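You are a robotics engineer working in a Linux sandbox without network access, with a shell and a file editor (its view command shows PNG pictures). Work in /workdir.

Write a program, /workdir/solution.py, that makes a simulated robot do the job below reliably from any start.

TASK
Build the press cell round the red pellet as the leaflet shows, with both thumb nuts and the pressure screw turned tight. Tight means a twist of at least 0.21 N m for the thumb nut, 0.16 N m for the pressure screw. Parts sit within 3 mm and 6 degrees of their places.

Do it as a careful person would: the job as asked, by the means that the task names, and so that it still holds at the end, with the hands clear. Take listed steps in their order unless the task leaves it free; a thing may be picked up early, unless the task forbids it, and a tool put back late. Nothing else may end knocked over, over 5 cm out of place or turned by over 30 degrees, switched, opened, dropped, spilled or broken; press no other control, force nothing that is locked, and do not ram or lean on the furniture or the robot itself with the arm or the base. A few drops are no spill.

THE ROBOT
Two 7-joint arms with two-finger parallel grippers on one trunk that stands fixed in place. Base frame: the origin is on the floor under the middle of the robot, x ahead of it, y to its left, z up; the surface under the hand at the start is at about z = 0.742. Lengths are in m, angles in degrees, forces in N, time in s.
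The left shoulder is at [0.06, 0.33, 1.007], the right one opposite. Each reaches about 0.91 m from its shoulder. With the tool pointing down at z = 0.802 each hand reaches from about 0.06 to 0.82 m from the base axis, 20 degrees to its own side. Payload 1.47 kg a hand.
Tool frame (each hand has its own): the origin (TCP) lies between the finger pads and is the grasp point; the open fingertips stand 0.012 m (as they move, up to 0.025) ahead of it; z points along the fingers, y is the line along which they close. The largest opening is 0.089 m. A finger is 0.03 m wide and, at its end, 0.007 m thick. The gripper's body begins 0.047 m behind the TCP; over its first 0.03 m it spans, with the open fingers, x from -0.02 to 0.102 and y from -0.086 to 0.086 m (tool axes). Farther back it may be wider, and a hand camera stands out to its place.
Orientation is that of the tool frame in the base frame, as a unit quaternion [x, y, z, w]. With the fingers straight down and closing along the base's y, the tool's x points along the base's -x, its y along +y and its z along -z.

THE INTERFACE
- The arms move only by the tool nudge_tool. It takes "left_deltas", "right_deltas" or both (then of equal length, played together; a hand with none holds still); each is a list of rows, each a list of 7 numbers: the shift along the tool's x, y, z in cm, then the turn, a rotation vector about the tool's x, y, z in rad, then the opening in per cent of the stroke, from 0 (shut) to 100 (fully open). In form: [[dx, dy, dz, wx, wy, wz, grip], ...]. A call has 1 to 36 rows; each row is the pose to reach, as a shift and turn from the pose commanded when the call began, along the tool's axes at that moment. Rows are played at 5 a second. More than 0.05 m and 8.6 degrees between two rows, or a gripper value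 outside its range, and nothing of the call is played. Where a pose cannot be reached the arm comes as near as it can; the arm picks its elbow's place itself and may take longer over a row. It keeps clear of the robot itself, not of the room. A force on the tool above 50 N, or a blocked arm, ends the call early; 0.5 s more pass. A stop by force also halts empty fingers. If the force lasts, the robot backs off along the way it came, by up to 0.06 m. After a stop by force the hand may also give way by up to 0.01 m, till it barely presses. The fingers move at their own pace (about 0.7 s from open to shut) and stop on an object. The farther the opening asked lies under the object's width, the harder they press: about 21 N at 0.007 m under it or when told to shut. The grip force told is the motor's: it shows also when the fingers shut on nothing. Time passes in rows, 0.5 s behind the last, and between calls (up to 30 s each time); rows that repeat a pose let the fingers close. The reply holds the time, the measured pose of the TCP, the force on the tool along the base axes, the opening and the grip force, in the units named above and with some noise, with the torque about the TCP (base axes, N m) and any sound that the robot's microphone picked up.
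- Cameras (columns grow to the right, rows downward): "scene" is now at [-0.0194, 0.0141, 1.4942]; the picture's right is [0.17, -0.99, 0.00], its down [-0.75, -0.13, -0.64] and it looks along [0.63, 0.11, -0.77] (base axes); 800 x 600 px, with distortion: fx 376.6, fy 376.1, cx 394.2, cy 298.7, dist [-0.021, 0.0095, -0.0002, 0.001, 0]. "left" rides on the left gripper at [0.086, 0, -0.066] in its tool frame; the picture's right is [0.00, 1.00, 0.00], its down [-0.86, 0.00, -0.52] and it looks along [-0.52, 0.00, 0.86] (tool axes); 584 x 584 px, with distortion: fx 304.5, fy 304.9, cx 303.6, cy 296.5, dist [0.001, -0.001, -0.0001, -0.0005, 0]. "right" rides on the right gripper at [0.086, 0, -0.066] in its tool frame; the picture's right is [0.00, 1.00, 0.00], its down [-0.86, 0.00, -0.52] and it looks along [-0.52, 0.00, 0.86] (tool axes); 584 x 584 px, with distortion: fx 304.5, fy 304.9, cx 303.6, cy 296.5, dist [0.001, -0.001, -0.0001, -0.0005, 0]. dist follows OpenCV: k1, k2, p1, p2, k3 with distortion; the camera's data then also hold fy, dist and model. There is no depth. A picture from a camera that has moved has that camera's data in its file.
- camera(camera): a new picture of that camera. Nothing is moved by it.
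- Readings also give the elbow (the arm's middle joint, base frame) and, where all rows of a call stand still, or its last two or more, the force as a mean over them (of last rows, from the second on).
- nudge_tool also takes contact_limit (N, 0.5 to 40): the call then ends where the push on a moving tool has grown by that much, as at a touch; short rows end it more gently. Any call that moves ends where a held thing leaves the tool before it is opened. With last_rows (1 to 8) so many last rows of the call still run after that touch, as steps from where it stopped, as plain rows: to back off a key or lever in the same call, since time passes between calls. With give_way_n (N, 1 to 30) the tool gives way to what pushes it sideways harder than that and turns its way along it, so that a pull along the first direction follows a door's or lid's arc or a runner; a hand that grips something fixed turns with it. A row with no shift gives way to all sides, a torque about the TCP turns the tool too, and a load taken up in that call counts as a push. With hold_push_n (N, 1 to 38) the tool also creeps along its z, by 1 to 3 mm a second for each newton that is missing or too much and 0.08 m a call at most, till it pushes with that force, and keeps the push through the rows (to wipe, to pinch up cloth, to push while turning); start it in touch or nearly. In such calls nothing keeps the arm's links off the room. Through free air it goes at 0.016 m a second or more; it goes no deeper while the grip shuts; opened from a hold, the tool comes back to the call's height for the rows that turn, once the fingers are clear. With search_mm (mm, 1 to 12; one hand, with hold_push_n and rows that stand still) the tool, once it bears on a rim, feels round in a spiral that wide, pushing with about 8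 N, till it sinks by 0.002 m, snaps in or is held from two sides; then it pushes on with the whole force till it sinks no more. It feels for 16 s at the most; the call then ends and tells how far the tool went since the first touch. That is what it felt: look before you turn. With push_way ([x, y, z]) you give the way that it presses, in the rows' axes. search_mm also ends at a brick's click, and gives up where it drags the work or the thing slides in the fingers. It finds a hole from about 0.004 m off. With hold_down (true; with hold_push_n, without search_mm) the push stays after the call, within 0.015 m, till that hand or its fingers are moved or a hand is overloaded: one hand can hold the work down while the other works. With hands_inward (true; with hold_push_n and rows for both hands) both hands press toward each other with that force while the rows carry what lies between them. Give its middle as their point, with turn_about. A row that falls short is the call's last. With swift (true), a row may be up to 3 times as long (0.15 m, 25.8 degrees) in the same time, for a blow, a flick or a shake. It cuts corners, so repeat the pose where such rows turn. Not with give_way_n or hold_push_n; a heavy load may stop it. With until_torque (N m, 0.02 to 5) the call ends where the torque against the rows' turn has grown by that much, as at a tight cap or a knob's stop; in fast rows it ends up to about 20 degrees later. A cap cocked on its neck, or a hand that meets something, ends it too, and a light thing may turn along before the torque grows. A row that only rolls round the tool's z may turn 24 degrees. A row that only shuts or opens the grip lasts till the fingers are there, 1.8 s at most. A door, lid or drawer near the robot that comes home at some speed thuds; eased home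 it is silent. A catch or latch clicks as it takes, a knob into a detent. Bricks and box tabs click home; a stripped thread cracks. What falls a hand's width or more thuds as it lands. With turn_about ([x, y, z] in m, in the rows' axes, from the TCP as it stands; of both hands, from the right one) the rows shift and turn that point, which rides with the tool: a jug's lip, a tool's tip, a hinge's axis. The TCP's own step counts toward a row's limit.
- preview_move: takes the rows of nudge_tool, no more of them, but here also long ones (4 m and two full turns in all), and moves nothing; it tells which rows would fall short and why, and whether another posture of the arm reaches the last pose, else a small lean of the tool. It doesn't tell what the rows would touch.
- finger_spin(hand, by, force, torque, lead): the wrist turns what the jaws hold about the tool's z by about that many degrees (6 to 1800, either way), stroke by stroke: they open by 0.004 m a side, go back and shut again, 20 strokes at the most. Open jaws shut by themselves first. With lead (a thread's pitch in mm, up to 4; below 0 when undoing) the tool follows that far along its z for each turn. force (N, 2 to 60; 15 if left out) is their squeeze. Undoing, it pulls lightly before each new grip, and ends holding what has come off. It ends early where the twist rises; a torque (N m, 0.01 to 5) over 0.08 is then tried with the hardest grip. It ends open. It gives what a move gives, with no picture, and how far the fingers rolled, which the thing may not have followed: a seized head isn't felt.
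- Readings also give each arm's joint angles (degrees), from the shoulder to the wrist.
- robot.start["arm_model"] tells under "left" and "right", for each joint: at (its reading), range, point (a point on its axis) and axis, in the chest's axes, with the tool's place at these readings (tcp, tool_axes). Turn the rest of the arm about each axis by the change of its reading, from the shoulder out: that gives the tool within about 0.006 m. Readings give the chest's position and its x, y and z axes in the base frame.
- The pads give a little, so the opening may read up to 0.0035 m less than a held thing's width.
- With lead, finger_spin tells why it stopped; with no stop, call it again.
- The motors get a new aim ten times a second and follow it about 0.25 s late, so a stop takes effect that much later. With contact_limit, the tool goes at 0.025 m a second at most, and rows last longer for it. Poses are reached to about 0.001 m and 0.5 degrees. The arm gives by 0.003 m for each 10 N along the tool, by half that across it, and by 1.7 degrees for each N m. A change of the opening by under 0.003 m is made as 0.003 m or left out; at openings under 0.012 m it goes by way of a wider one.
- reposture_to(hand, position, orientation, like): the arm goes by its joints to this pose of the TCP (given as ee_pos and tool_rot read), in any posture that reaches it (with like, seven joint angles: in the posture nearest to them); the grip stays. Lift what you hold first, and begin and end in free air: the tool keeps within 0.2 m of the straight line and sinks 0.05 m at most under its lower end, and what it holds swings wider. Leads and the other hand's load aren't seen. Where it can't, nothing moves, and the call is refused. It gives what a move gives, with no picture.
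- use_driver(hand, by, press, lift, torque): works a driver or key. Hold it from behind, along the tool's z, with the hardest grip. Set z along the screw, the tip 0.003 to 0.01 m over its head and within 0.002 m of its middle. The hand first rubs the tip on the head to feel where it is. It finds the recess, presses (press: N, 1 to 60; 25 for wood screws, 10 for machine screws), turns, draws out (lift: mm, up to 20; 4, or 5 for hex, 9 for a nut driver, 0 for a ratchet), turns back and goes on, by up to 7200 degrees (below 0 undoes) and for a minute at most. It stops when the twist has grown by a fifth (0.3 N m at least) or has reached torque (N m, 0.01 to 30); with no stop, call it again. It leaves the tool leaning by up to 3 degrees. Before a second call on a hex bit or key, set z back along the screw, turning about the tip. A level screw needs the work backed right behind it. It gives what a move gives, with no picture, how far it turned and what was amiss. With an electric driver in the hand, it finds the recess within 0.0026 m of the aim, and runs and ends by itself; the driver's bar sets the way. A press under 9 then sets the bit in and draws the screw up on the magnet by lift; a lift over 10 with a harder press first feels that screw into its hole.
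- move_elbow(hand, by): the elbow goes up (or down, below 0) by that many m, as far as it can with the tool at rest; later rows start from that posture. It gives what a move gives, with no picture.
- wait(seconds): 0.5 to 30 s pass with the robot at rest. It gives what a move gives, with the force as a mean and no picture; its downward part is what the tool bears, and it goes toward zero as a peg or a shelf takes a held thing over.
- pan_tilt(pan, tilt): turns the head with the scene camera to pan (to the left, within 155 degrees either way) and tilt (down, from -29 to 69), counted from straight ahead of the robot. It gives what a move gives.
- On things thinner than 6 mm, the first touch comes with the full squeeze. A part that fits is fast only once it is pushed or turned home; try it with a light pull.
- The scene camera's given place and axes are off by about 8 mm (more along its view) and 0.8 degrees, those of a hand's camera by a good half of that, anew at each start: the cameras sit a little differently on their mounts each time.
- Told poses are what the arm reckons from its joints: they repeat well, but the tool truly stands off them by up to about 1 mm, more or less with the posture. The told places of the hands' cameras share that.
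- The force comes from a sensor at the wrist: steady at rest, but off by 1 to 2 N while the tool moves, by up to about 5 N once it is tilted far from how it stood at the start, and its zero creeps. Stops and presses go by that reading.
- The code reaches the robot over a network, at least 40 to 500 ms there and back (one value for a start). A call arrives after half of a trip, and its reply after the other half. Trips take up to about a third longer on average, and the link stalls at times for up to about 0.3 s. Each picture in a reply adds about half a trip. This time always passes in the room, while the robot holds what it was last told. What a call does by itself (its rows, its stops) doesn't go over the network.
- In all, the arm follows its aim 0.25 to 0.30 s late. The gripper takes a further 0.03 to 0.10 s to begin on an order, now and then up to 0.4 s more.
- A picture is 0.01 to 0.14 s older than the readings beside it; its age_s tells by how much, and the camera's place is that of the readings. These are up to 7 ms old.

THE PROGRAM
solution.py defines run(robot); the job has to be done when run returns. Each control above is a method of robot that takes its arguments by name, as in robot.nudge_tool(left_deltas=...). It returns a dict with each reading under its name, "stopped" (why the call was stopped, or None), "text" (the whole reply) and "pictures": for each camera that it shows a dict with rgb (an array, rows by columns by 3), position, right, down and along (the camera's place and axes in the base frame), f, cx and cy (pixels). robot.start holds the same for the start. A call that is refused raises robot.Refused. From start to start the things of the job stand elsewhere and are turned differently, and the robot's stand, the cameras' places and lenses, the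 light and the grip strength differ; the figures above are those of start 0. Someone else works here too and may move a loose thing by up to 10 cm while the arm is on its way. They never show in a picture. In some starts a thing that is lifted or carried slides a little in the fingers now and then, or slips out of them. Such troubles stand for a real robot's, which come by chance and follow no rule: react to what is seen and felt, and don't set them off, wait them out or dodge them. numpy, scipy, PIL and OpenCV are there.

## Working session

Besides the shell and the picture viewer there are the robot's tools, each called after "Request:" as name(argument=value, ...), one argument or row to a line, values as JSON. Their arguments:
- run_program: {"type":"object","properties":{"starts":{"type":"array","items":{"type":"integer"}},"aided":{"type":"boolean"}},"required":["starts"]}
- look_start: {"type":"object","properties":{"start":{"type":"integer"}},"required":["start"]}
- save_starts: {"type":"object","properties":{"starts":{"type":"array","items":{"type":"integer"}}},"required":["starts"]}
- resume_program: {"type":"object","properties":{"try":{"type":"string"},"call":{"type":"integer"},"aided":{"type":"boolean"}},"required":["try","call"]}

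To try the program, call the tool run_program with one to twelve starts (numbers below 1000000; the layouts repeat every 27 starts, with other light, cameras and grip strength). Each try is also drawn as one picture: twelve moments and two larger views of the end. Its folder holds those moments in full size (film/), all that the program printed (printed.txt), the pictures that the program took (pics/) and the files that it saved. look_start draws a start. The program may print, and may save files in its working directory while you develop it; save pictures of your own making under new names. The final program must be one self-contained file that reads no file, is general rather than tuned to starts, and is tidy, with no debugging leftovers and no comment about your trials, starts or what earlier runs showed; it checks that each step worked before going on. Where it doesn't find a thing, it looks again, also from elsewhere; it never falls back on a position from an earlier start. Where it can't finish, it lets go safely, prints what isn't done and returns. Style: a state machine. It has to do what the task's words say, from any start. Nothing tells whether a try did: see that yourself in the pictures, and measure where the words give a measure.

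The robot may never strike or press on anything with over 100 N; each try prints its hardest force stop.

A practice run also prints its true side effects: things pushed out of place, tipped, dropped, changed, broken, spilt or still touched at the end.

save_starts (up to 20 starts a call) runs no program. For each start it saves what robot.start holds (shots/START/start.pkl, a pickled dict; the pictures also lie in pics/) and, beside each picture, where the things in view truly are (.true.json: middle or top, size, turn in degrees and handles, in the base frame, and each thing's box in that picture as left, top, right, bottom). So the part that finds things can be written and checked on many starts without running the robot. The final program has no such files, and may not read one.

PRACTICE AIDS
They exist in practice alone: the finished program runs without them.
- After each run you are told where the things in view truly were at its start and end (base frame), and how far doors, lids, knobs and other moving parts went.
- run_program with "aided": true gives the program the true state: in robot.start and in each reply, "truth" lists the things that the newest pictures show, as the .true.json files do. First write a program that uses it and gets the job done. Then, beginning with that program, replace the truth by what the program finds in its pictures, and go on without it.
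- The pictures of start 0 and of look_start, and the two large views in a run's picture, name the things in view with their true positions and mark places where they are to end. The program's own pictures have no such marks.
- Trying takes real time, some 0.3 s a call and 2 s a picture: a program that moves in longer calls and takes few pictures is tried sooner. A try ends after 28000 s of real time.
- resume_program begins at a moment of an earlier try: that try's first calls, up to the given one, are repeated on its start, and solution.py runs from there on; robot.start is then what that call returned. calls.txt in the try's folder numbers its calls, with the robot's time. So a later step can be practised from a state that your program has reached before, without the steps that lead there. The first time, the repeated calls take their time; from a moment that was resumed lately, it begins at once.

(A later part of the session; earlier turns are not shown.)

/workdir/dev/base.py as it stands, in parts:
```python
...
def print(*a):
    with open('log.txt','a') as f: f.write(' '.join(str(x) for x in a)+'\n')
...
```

View /tmp/s231a.png

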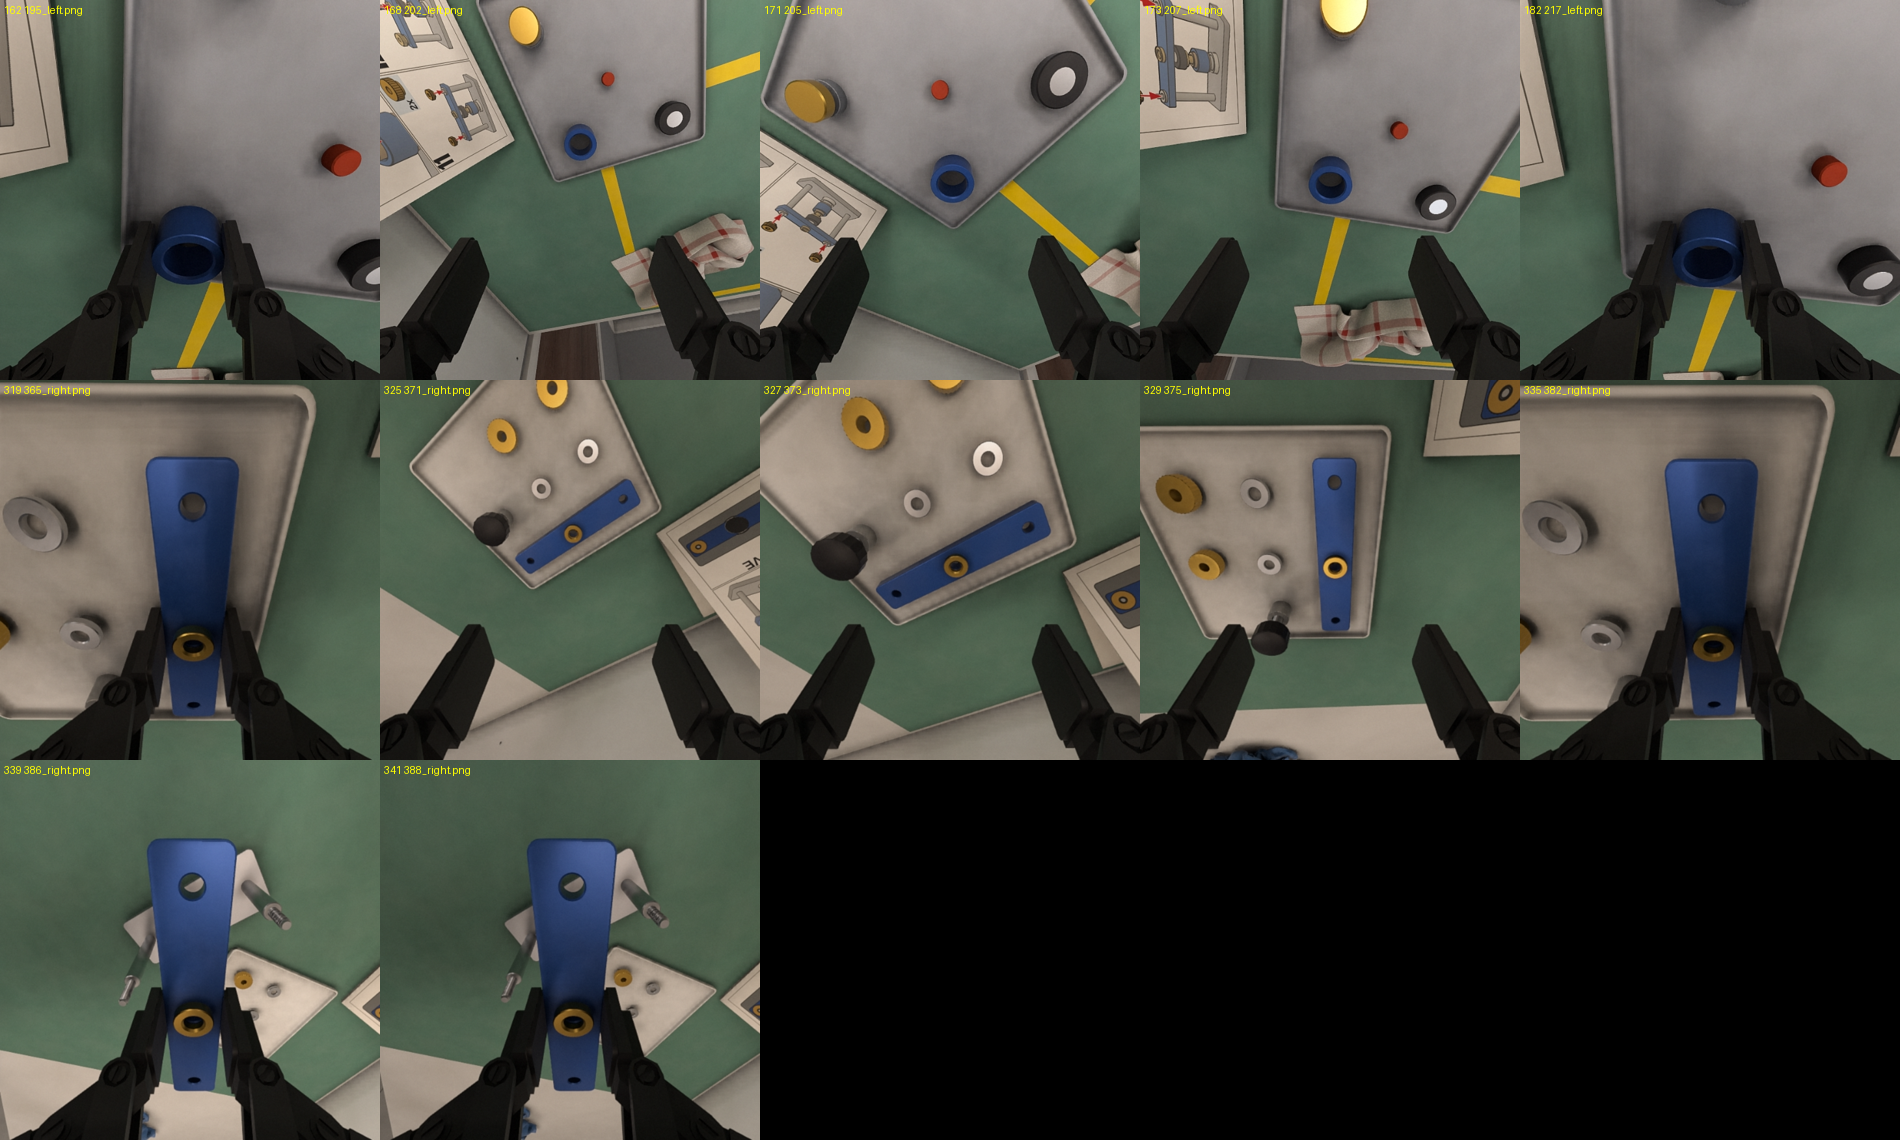

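View /tmp/s231b.png

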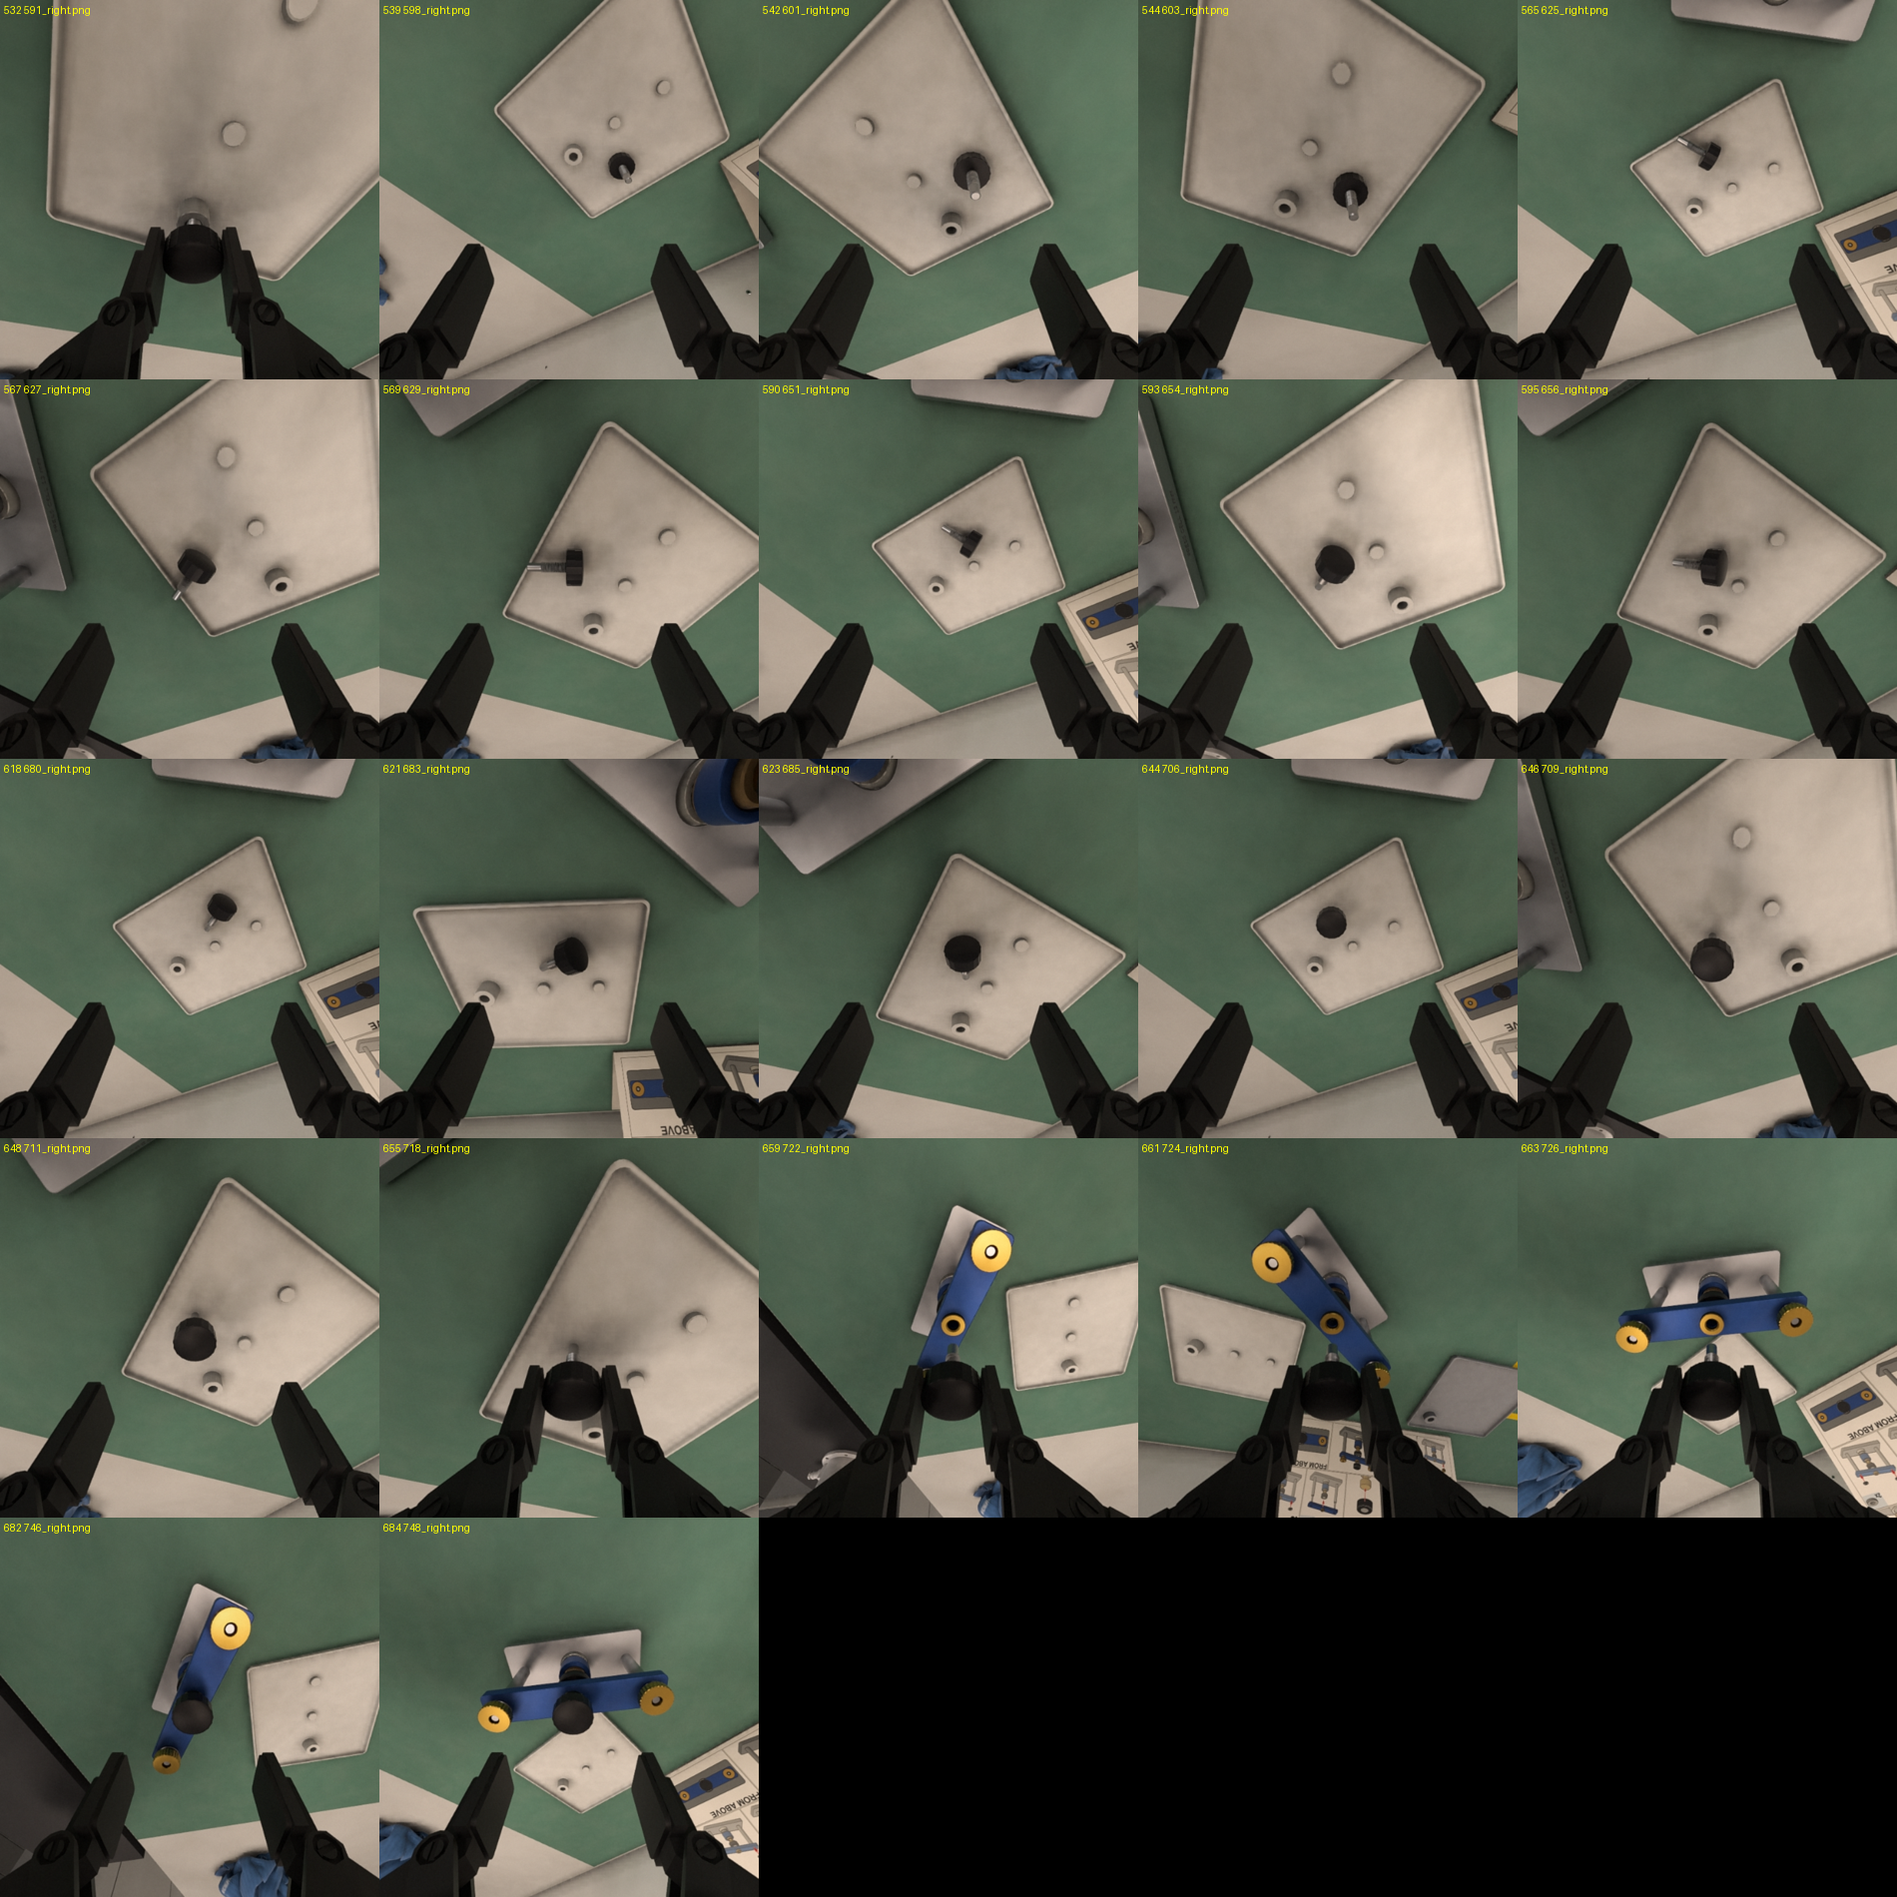

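View /tmp/s224.png

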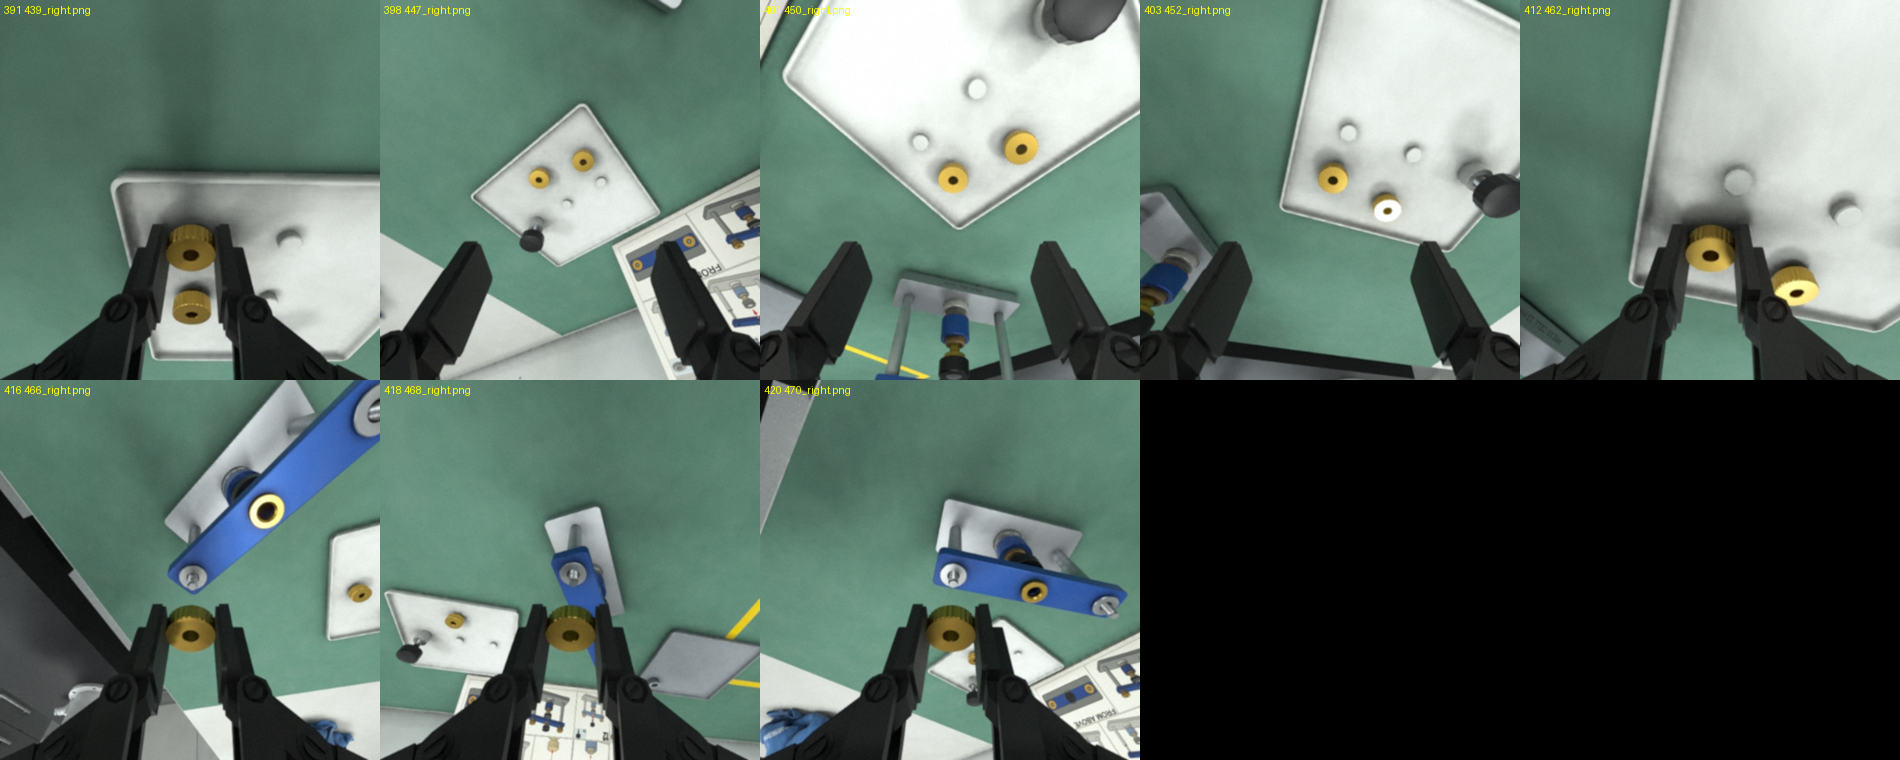

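```bash
cd /workdir && cat > /tmp/sheet2.py <<'E'
import sys,glob,os
from PIL import Image, ImageDraw
run=sys.argv[1]
calls=[l.split() for l in open(run+'/calls.txt')]
cams=[int(c[0]) for c in calls if c[3]=='camera']
pics=sorted(glob.glob(run+'/pics/*.png')+glob.glob(run+'/pics/*.jpg'))[3:]
sel=list(zip(cams,pics))
n=len(sel); cols=14; S=142
im=Image.new('RGB',(cols*S,((n+cols-1)//cols)*S))
for i,(c,p) in enumerate(sel):
    t=Image.open(p).convert('RGB').resize((S,S),Image.LANCZOS); ImageDraw.Draw(t).text((2,2),f"{c}",fill=(255,255,0))
    im.paste(t,((i%cols)*S,(i//cols)*S))
im.save(sys.argv[2]); print(run,n, cams)
E
for s in 225 226 229 232; do python3 /tmp/sheet2.py runs/055_start$s /tmp/a$s.png; done; for s in 223 224 225 226 227 228 229 230 231 232 233 234; do cmp runs/055_start$s/solution.py solution.py && echo same; done | sort | uniq -c
```

```text
runs/055_start225 130 [4, 6, 8, 11, 13, 15, 20, 22, 24, 26, 39, 41, 43, 45, 48, 50, 57, 61, 63, 65, 74, 76, 79, 82, 84, 92, 96, 98, 100, 109, 111, 114, 116, 118, 125, 129, 131, 133, 141, 143, 146, 148, 150, 157, 161, 163, 165, 171, 173, 176, 178, 180, 188, 192, 194, 196, 203, 205, 208, 210, 212, 219, 223, 225, 227, 237, 239, 242, 244, 246, 253, 258, 260, 262, 271, 273, 277, 280, 282, 289, 293, 295, 297, 305, 307, 309, 311, 313, 321, 325, 327, 329, 337, 339, 342, 344, 346, 354, 358, 360, 362, 369, 371, 374, 376, 378, 384, 388, 390, 392, 416, 418, 420, 422, 424, 432, 436, 438, 440, 464, 466, 468, 470, 472, 481, 485, 487, 489, 504, 506]
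runs/055_start226 131 [4, 6, 8, 11, 13, 15, 20, 22, 24, 27, 39, 41, 43, 46, 49, 51, 61, 65, 67, 69, 77, 79, 82, 84, 86, 92, 96, 98, 100, 109, 111, 114, 116, 119, 121, 130, 134, 136, 138, 147, 149, 152, 154, 156, 162, 166, 168, 170, 179, 181, 184, 186, 188, 194, 198, 200, 202, 209, 211, 214, 216, 218, 225, 229, 231, 233, 243, 245, 248, 250, 252, 259, 263, 265, 267, 275, 277, 281, 284, 286, 293, 297, 298, 300, 307, 309, 311, 314, 316, 324, 328, 330, 332, 339, 341, 344, 346, 348, 355, 359, 360, 362, 370, 372, 375, 377, 379, 387, 391, 393, 395, 450, 452, 454, 456, 458, 464, 468, 470, 472, 529, 531, 533, 535, 537, 545, 549, 551, 553, 571, 573]
runs/055_start229 139 [4, 6, 8, 11, 13, 15, 20, 22, 24, 26, 37, 39, 41, 43, 47, 49, 57, 61, 63, 65, 74, 76, 79, 81, 83, 90, 95, 97, 99, 110, 112, 115, 117, 119, 126, 130, 132, 134, 143, 145, 148, 150, 152, 160, 164, 166, 168, 176, 178, 181, 183, 185, 195, 200, 202, 204, 212, 214, 217, 219, 221, 229, 233, 235, 237, 245, 247, 250, 252, 254, 262, 266, 268, 270, 275, 277, 279, 281, 290, 292, 296, 299, 301, 308, 312, 314, 316, 322, 327, 334, 336, 338, 341, 343, 349, 353, 355, 357, 364, 366, 369, 371, 373, 382, 386, 388, 390, 397, 399, 402, 405, 407, 418, 421, 423, 429, 433, 435, 437, 466, 468, 470, 472, 474, 481, 485, 487, 489, 518, 520, 522, 524, 526, 535, 539, 541, 543, 558, 560]
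runs/055_start232 143 [4, 6, 8, 11, 13, 15, 20, 22, 24, 26, 39, 41, 43, 45, 49, 51, 58, 62, 64, 66, 72, 74, 78, 80, 82, 92, 95, 97, 104, 108, 110, 112, 123, 125, 128, 130, 132, 141, 145, 147, 149, 154, 159, 165, 171, 176, 181, 191, 193, 197, 199, 201, 208, 212, 214, 216, 226, 228, 231, 233, 235, 243, 247, 249, 251, 258, 260, 264, 266, 268, 275, 280, 282, 284, 294, 296, 299, 301, 303, 313, 317, 319, 321, 329, 331, 336, 339, 341, 348, 352, 354, 356, 362, 364, 366, 368, 370, 376, 380, 382, 384, 390, 392, 395, 397, 399, 405, 410, 412, 414, 421, 423, 426, 428, 430, 436, 440, 442, 444, 450, 455, 460, 464, 490, 492, 494, 496, 498, 505, 509, 511, 513, 540, 542, 544, 546, 548, 554, 559, 560, 562, 579, 581]
     12 same
```

View /tmp/a229.png

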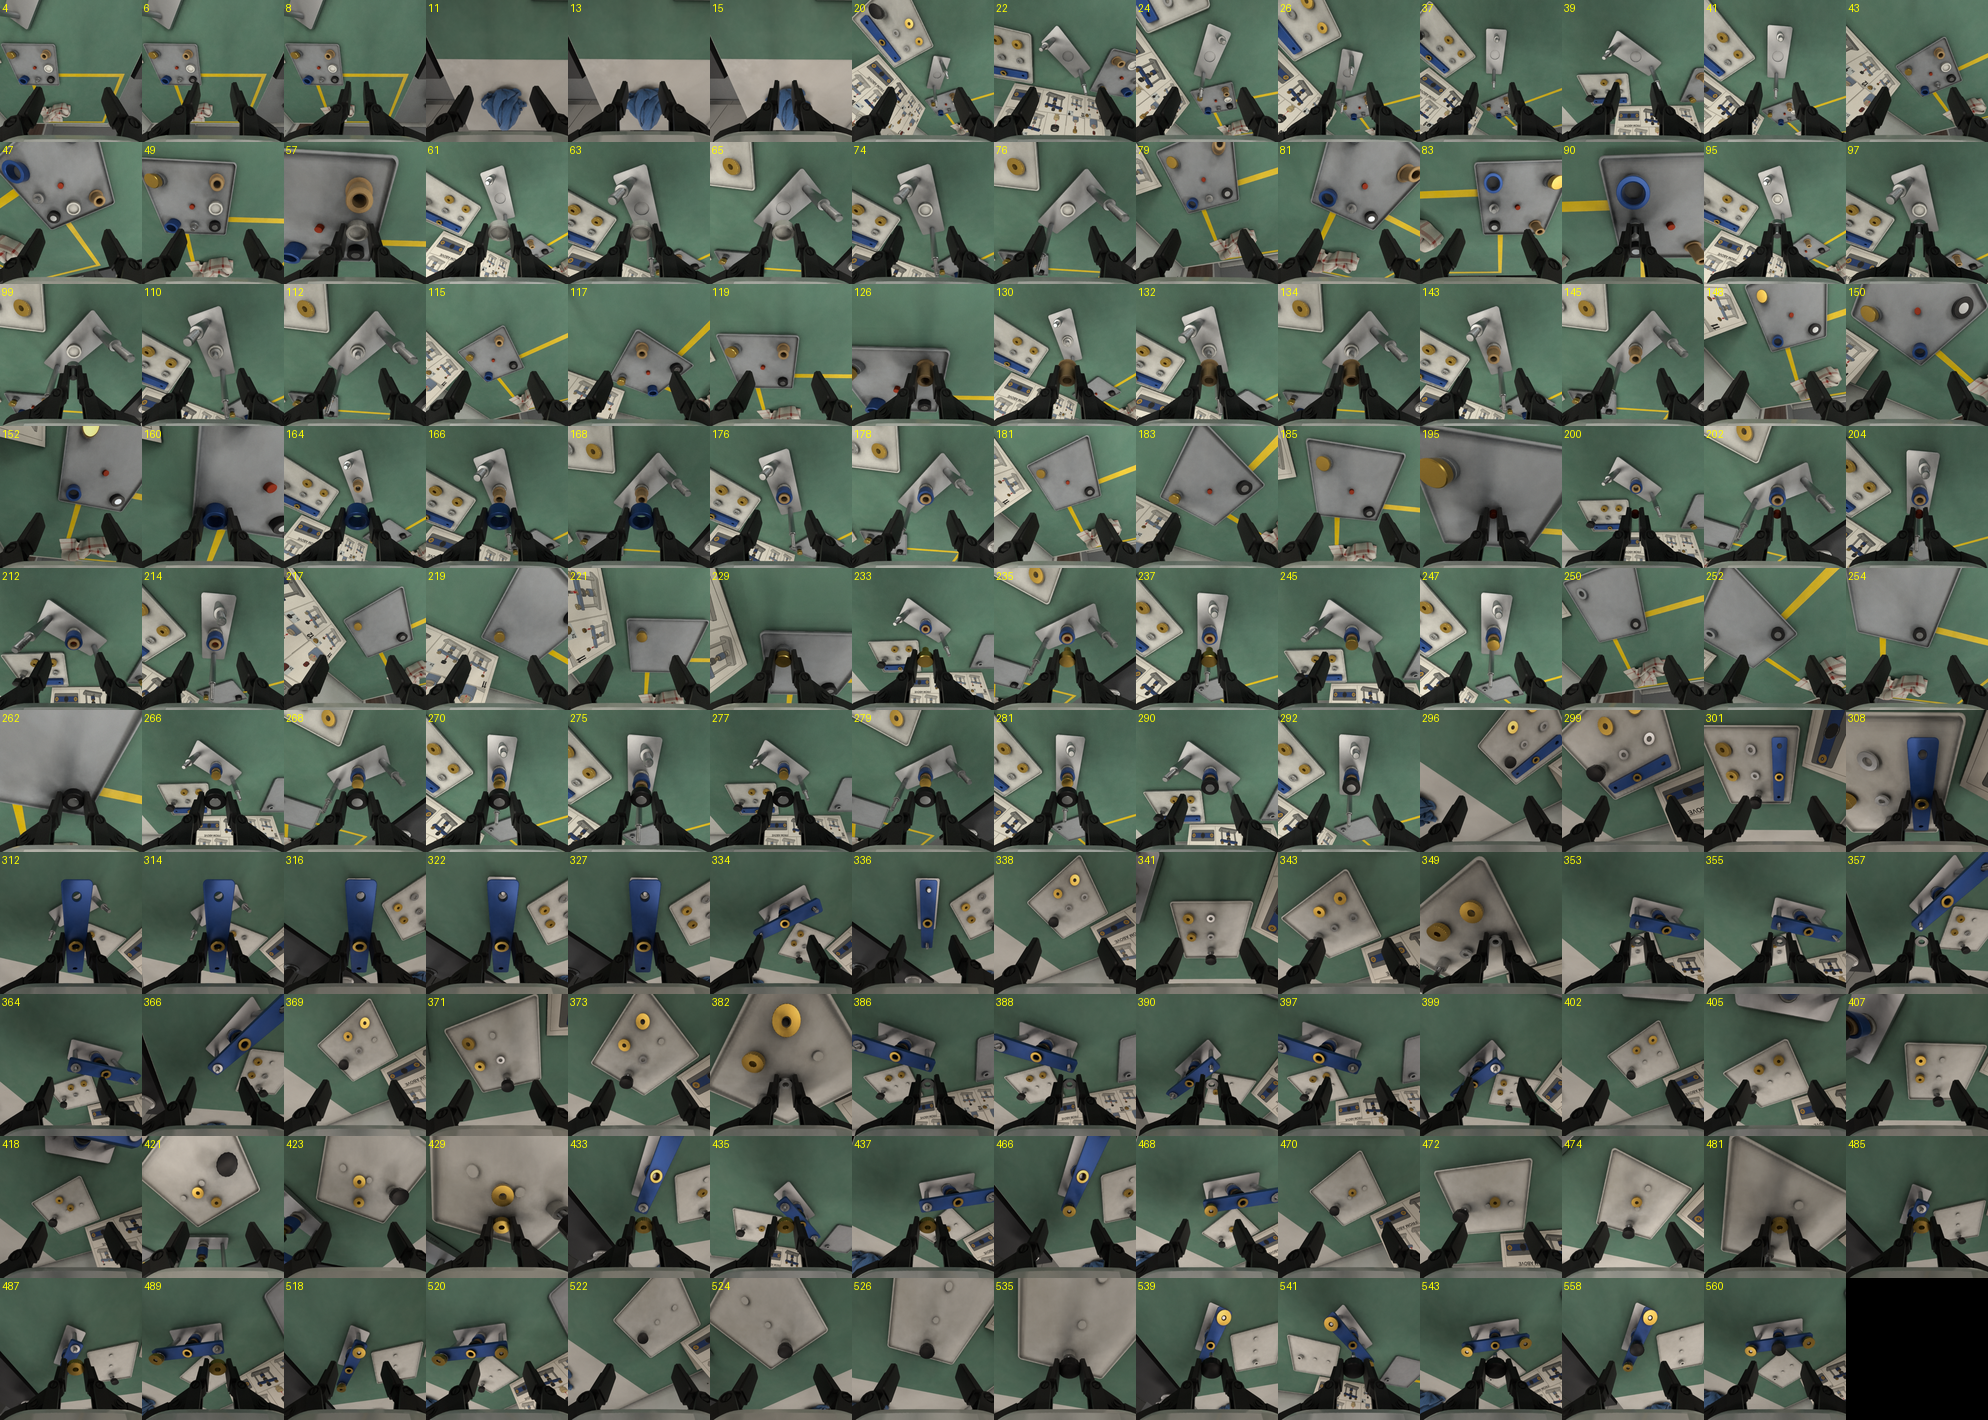

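View /tmp/a232.png

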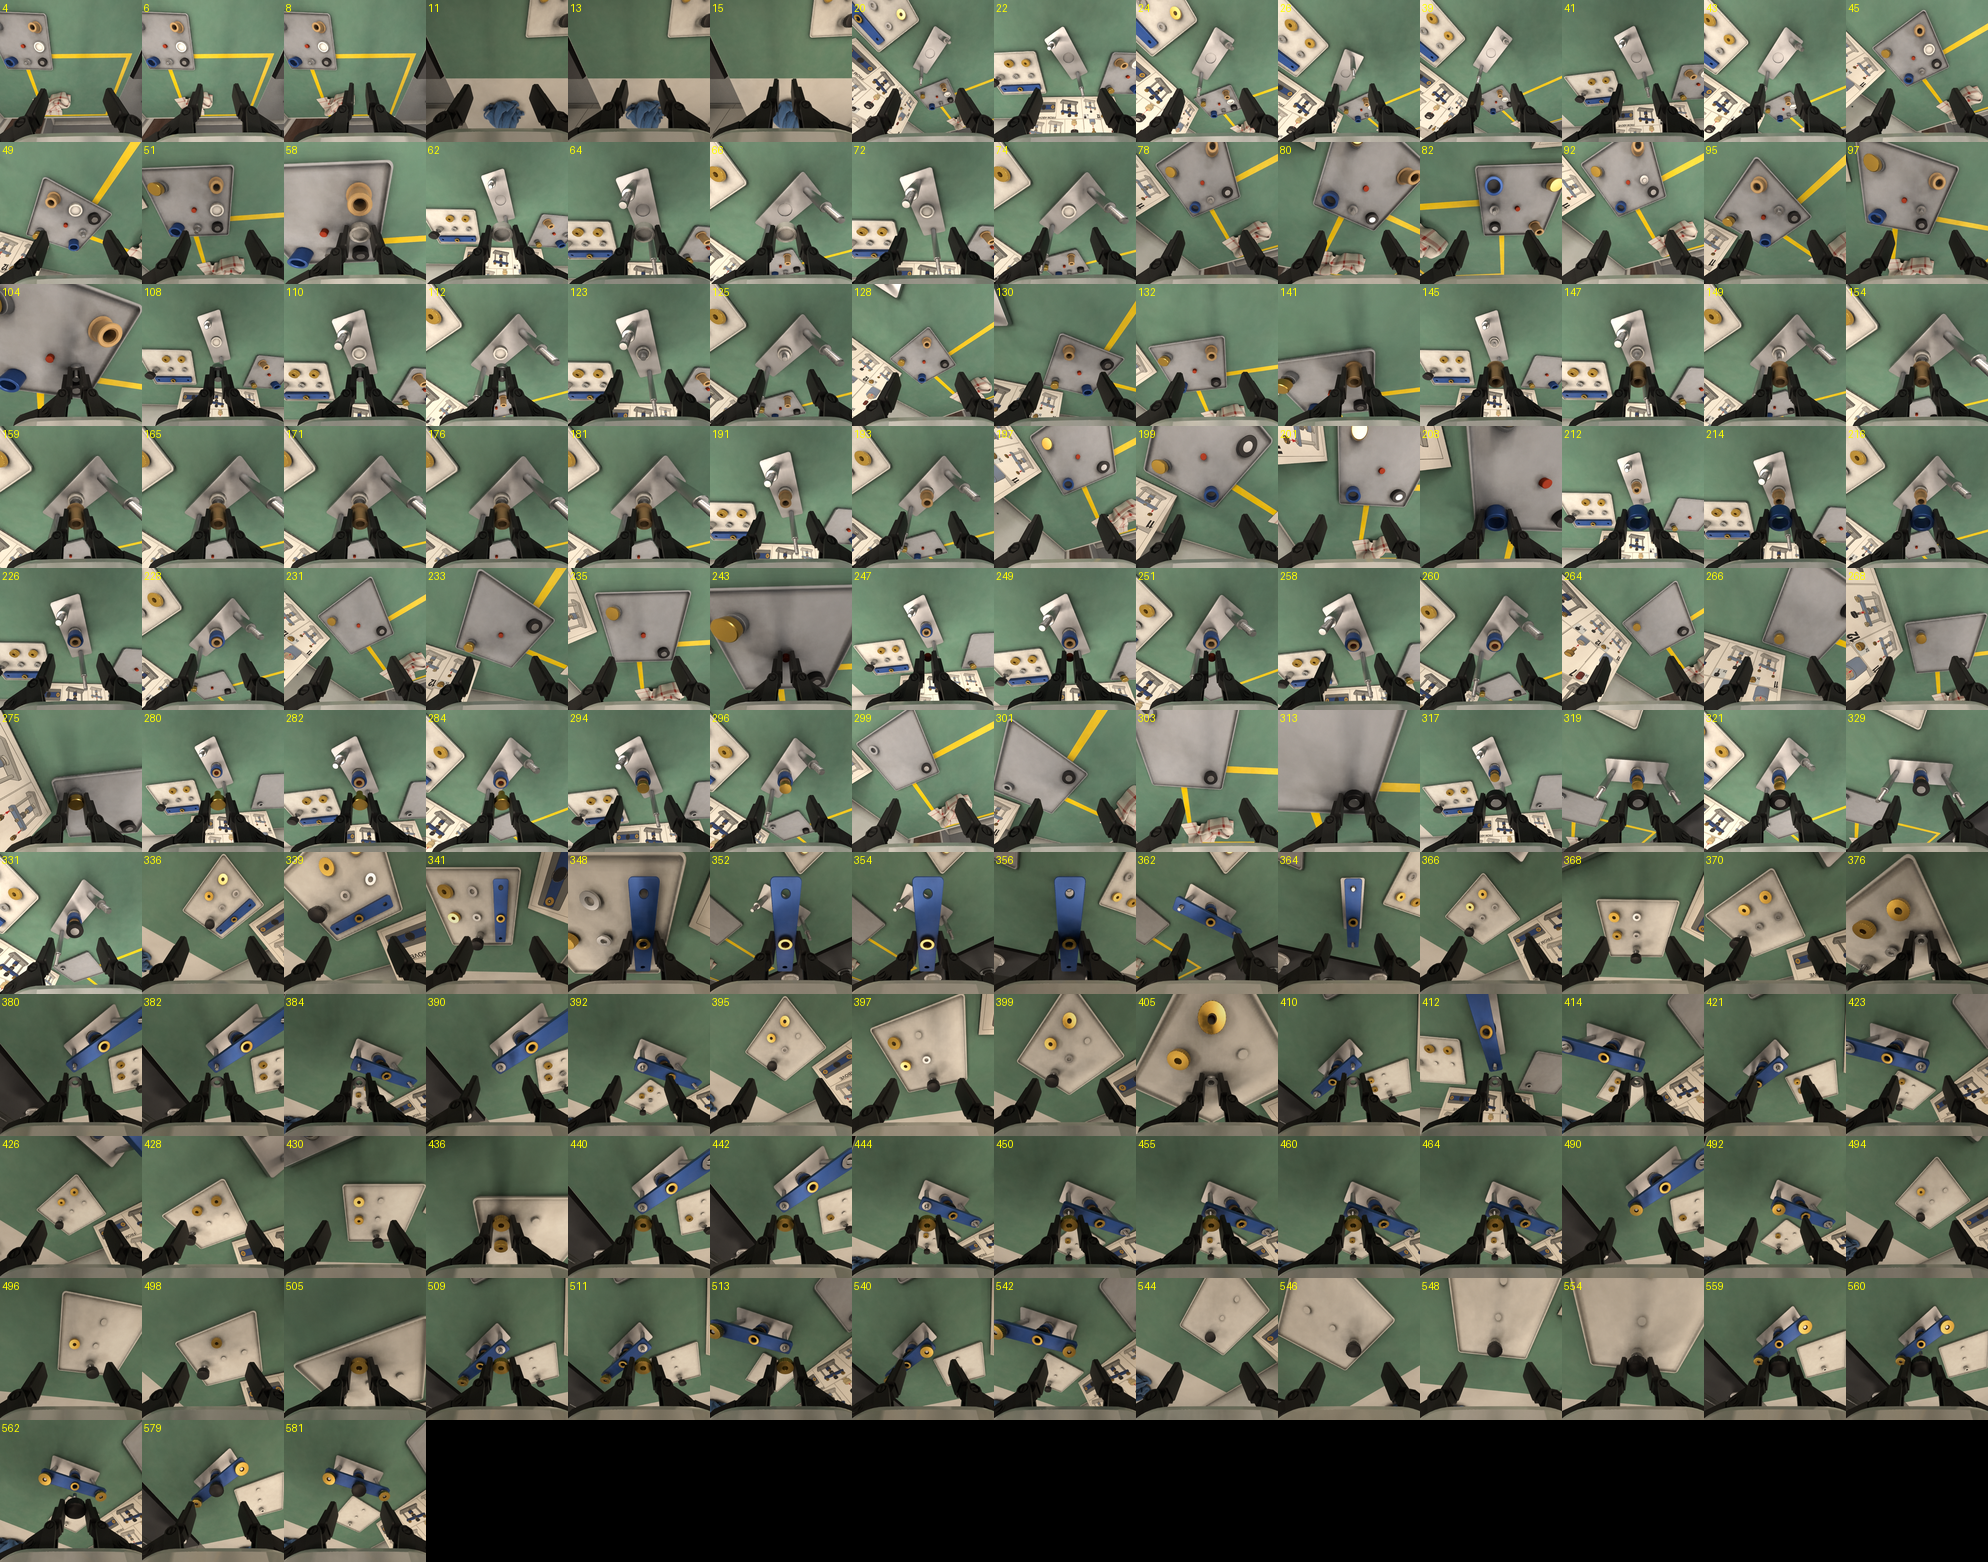

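```bash
cd /workdir && sed -n 395,452p runs/055_start226/calls.txt | awk '{printf "%s:%s:%s  ", $1,$2,substr($4,1,6)} END{print ""}'; echo; sed -n 472,531p runs/055_start226/calls.txt | awk '{printf "%s:%s:%s  ", $1,$2,substr($4,1,6)} END{print ""}'; echo; sed -n 553,574p runs/055_start226/calls.txt | awk '{printf "%s:%s:%s  ", $1,$2,substr($4,1,6)} END{print ""}'
```

```text
395:617.4:camera  396:618.5:nudge_  397:619.6:nudge_  398:620.6:nudge_  399:623.2:nudge_  400:685.5:finger  401:686.4:nudge_  402:746.7:finger  403:747.5:nudge_  404:773.9:finger  405:774.7:nudge_  406:775.7:nudge_  407:776.7:nudge_  408:778.0:nudge_  409:784.5:nudge_  410:785.5:nudge_  411:786.5:nudge_  412:787.9:nudge_  413:788.9:nudge_  414:790.0:nudge_  415:791.0:nudge_  416:792.0:nudge_  417:793.1:nudge_  418:794.1:nudge_  419:795.1:nudge_  420:796.1:nudge_  421:797.1:nudge_  422:798.1:nudge_  423:800.0:nudge_  424:801.4:nudge_  425:807.8:nudge_  426:809.2:nudge_  427:810.2:nudge_  428:811.2:nudge_  429:812.2:nudge_  430:813.3:nudge_  431:814.3:nudge_  432:815.3:nudge_  433:816.3:nudge_  434:817.3:nudge_  435:818.3:nudge_  436:819.4:nudge_  437:821.2:nudge_  438:822.6:nudge_  439:829.0:nudge_  440:830.0:nudge_  441:831.4:nudge_  442:832.4:nudge_  443:833.5:nudge_  444:834.5:nudge_  445:835.5:nudge_  446:836.5:nudge_  447:837.9:nudge_  448:839.0:nudge_  449:840.4:nudge_  450:840.5:camera  451:843.4:nudge_  452:843.5:camera  

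472:881.7:camera  473:882.8:nudge_  474:883.9:nudge_  475:884.9:nudge_  476:887.5:nudge_  477:950.3:finger  478:951.1:nudge_  479:1012.2:finger  480:1013.0:nudge_  481:1014.1:nudge_  482:1015.1:nudge_  483:1039.2:finger  484:1040.0:nudge_  485:1041.3:nudge_  486:1046.3:nudge_  487:1047.7:nudge_  488:1048.7:nudge_  489:1049.8:nudge_  490:1050.8:nudge_  491:1051.8:nudge_  492:1052.8:nudge_  493:1053.8:nudge_  494:1054.9:nudge_  495:1055.9:nudge_  496:1056.9:nudge_  497:1057.9:nudge_  498:1059.7:nudge_  499:1061.1:nudge_  500:1067.5:nudge_  501:1068.5:nudge_  502:1069.6:nudge_  503:1071.5:nudge_  504:1072.5:nudge_  505:1073.5:nudge_  506:1074.5:nudge_  507:1075.5:nudge_  508:1076.5:nudge_  509:1077.5:nudge_  510:1078.6:nudge_  511:1079.6:nudge_  512:1080.6:nudge_  513:1081.6:nudge_  514:1083.5:nudge_  515:1084.9:nudge_  516:1091.3:nudge_  517:1092.3:nudge_  518:1093.3:nudge_  519:1095.0:nudge_  520:1096.1:nudge_  521:1097.1:nudge_  522:1098.1:nudge_  523:1099.1:nudge_  524:1100.1:nudge_  525:1101.2:nudge_  526:1103.0:nudge_  527:1104.0:nudge_  528:1105.2:nudge_  529:1105.3:camera  530:1108.2:nudge_  531:1108.2:camera  

553:1146.0:camera  554:1147.2:nudge_  555:1148.2:nudge_  556:1153.9:nudge_  557:1219.5:finger  558:1220.3:nudge_  559:1221.3:nudge_  560:1257.8:finger  561:1258.7:nudge_  562:1259.7:nudge_  563:1260.7:nudge_  564:1262.1:nudge_  565:1266.3:nudge_  566:1268.0:nudge_  567:1269.0:nudge_  568:1270.4:nudge_  569:1271.8:nudge_  570:1275.8:nudge_  571:1275.9:camera  572:1278.8:nudge_  573:1278.9:camera  574:1282.8:nudge_  
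```

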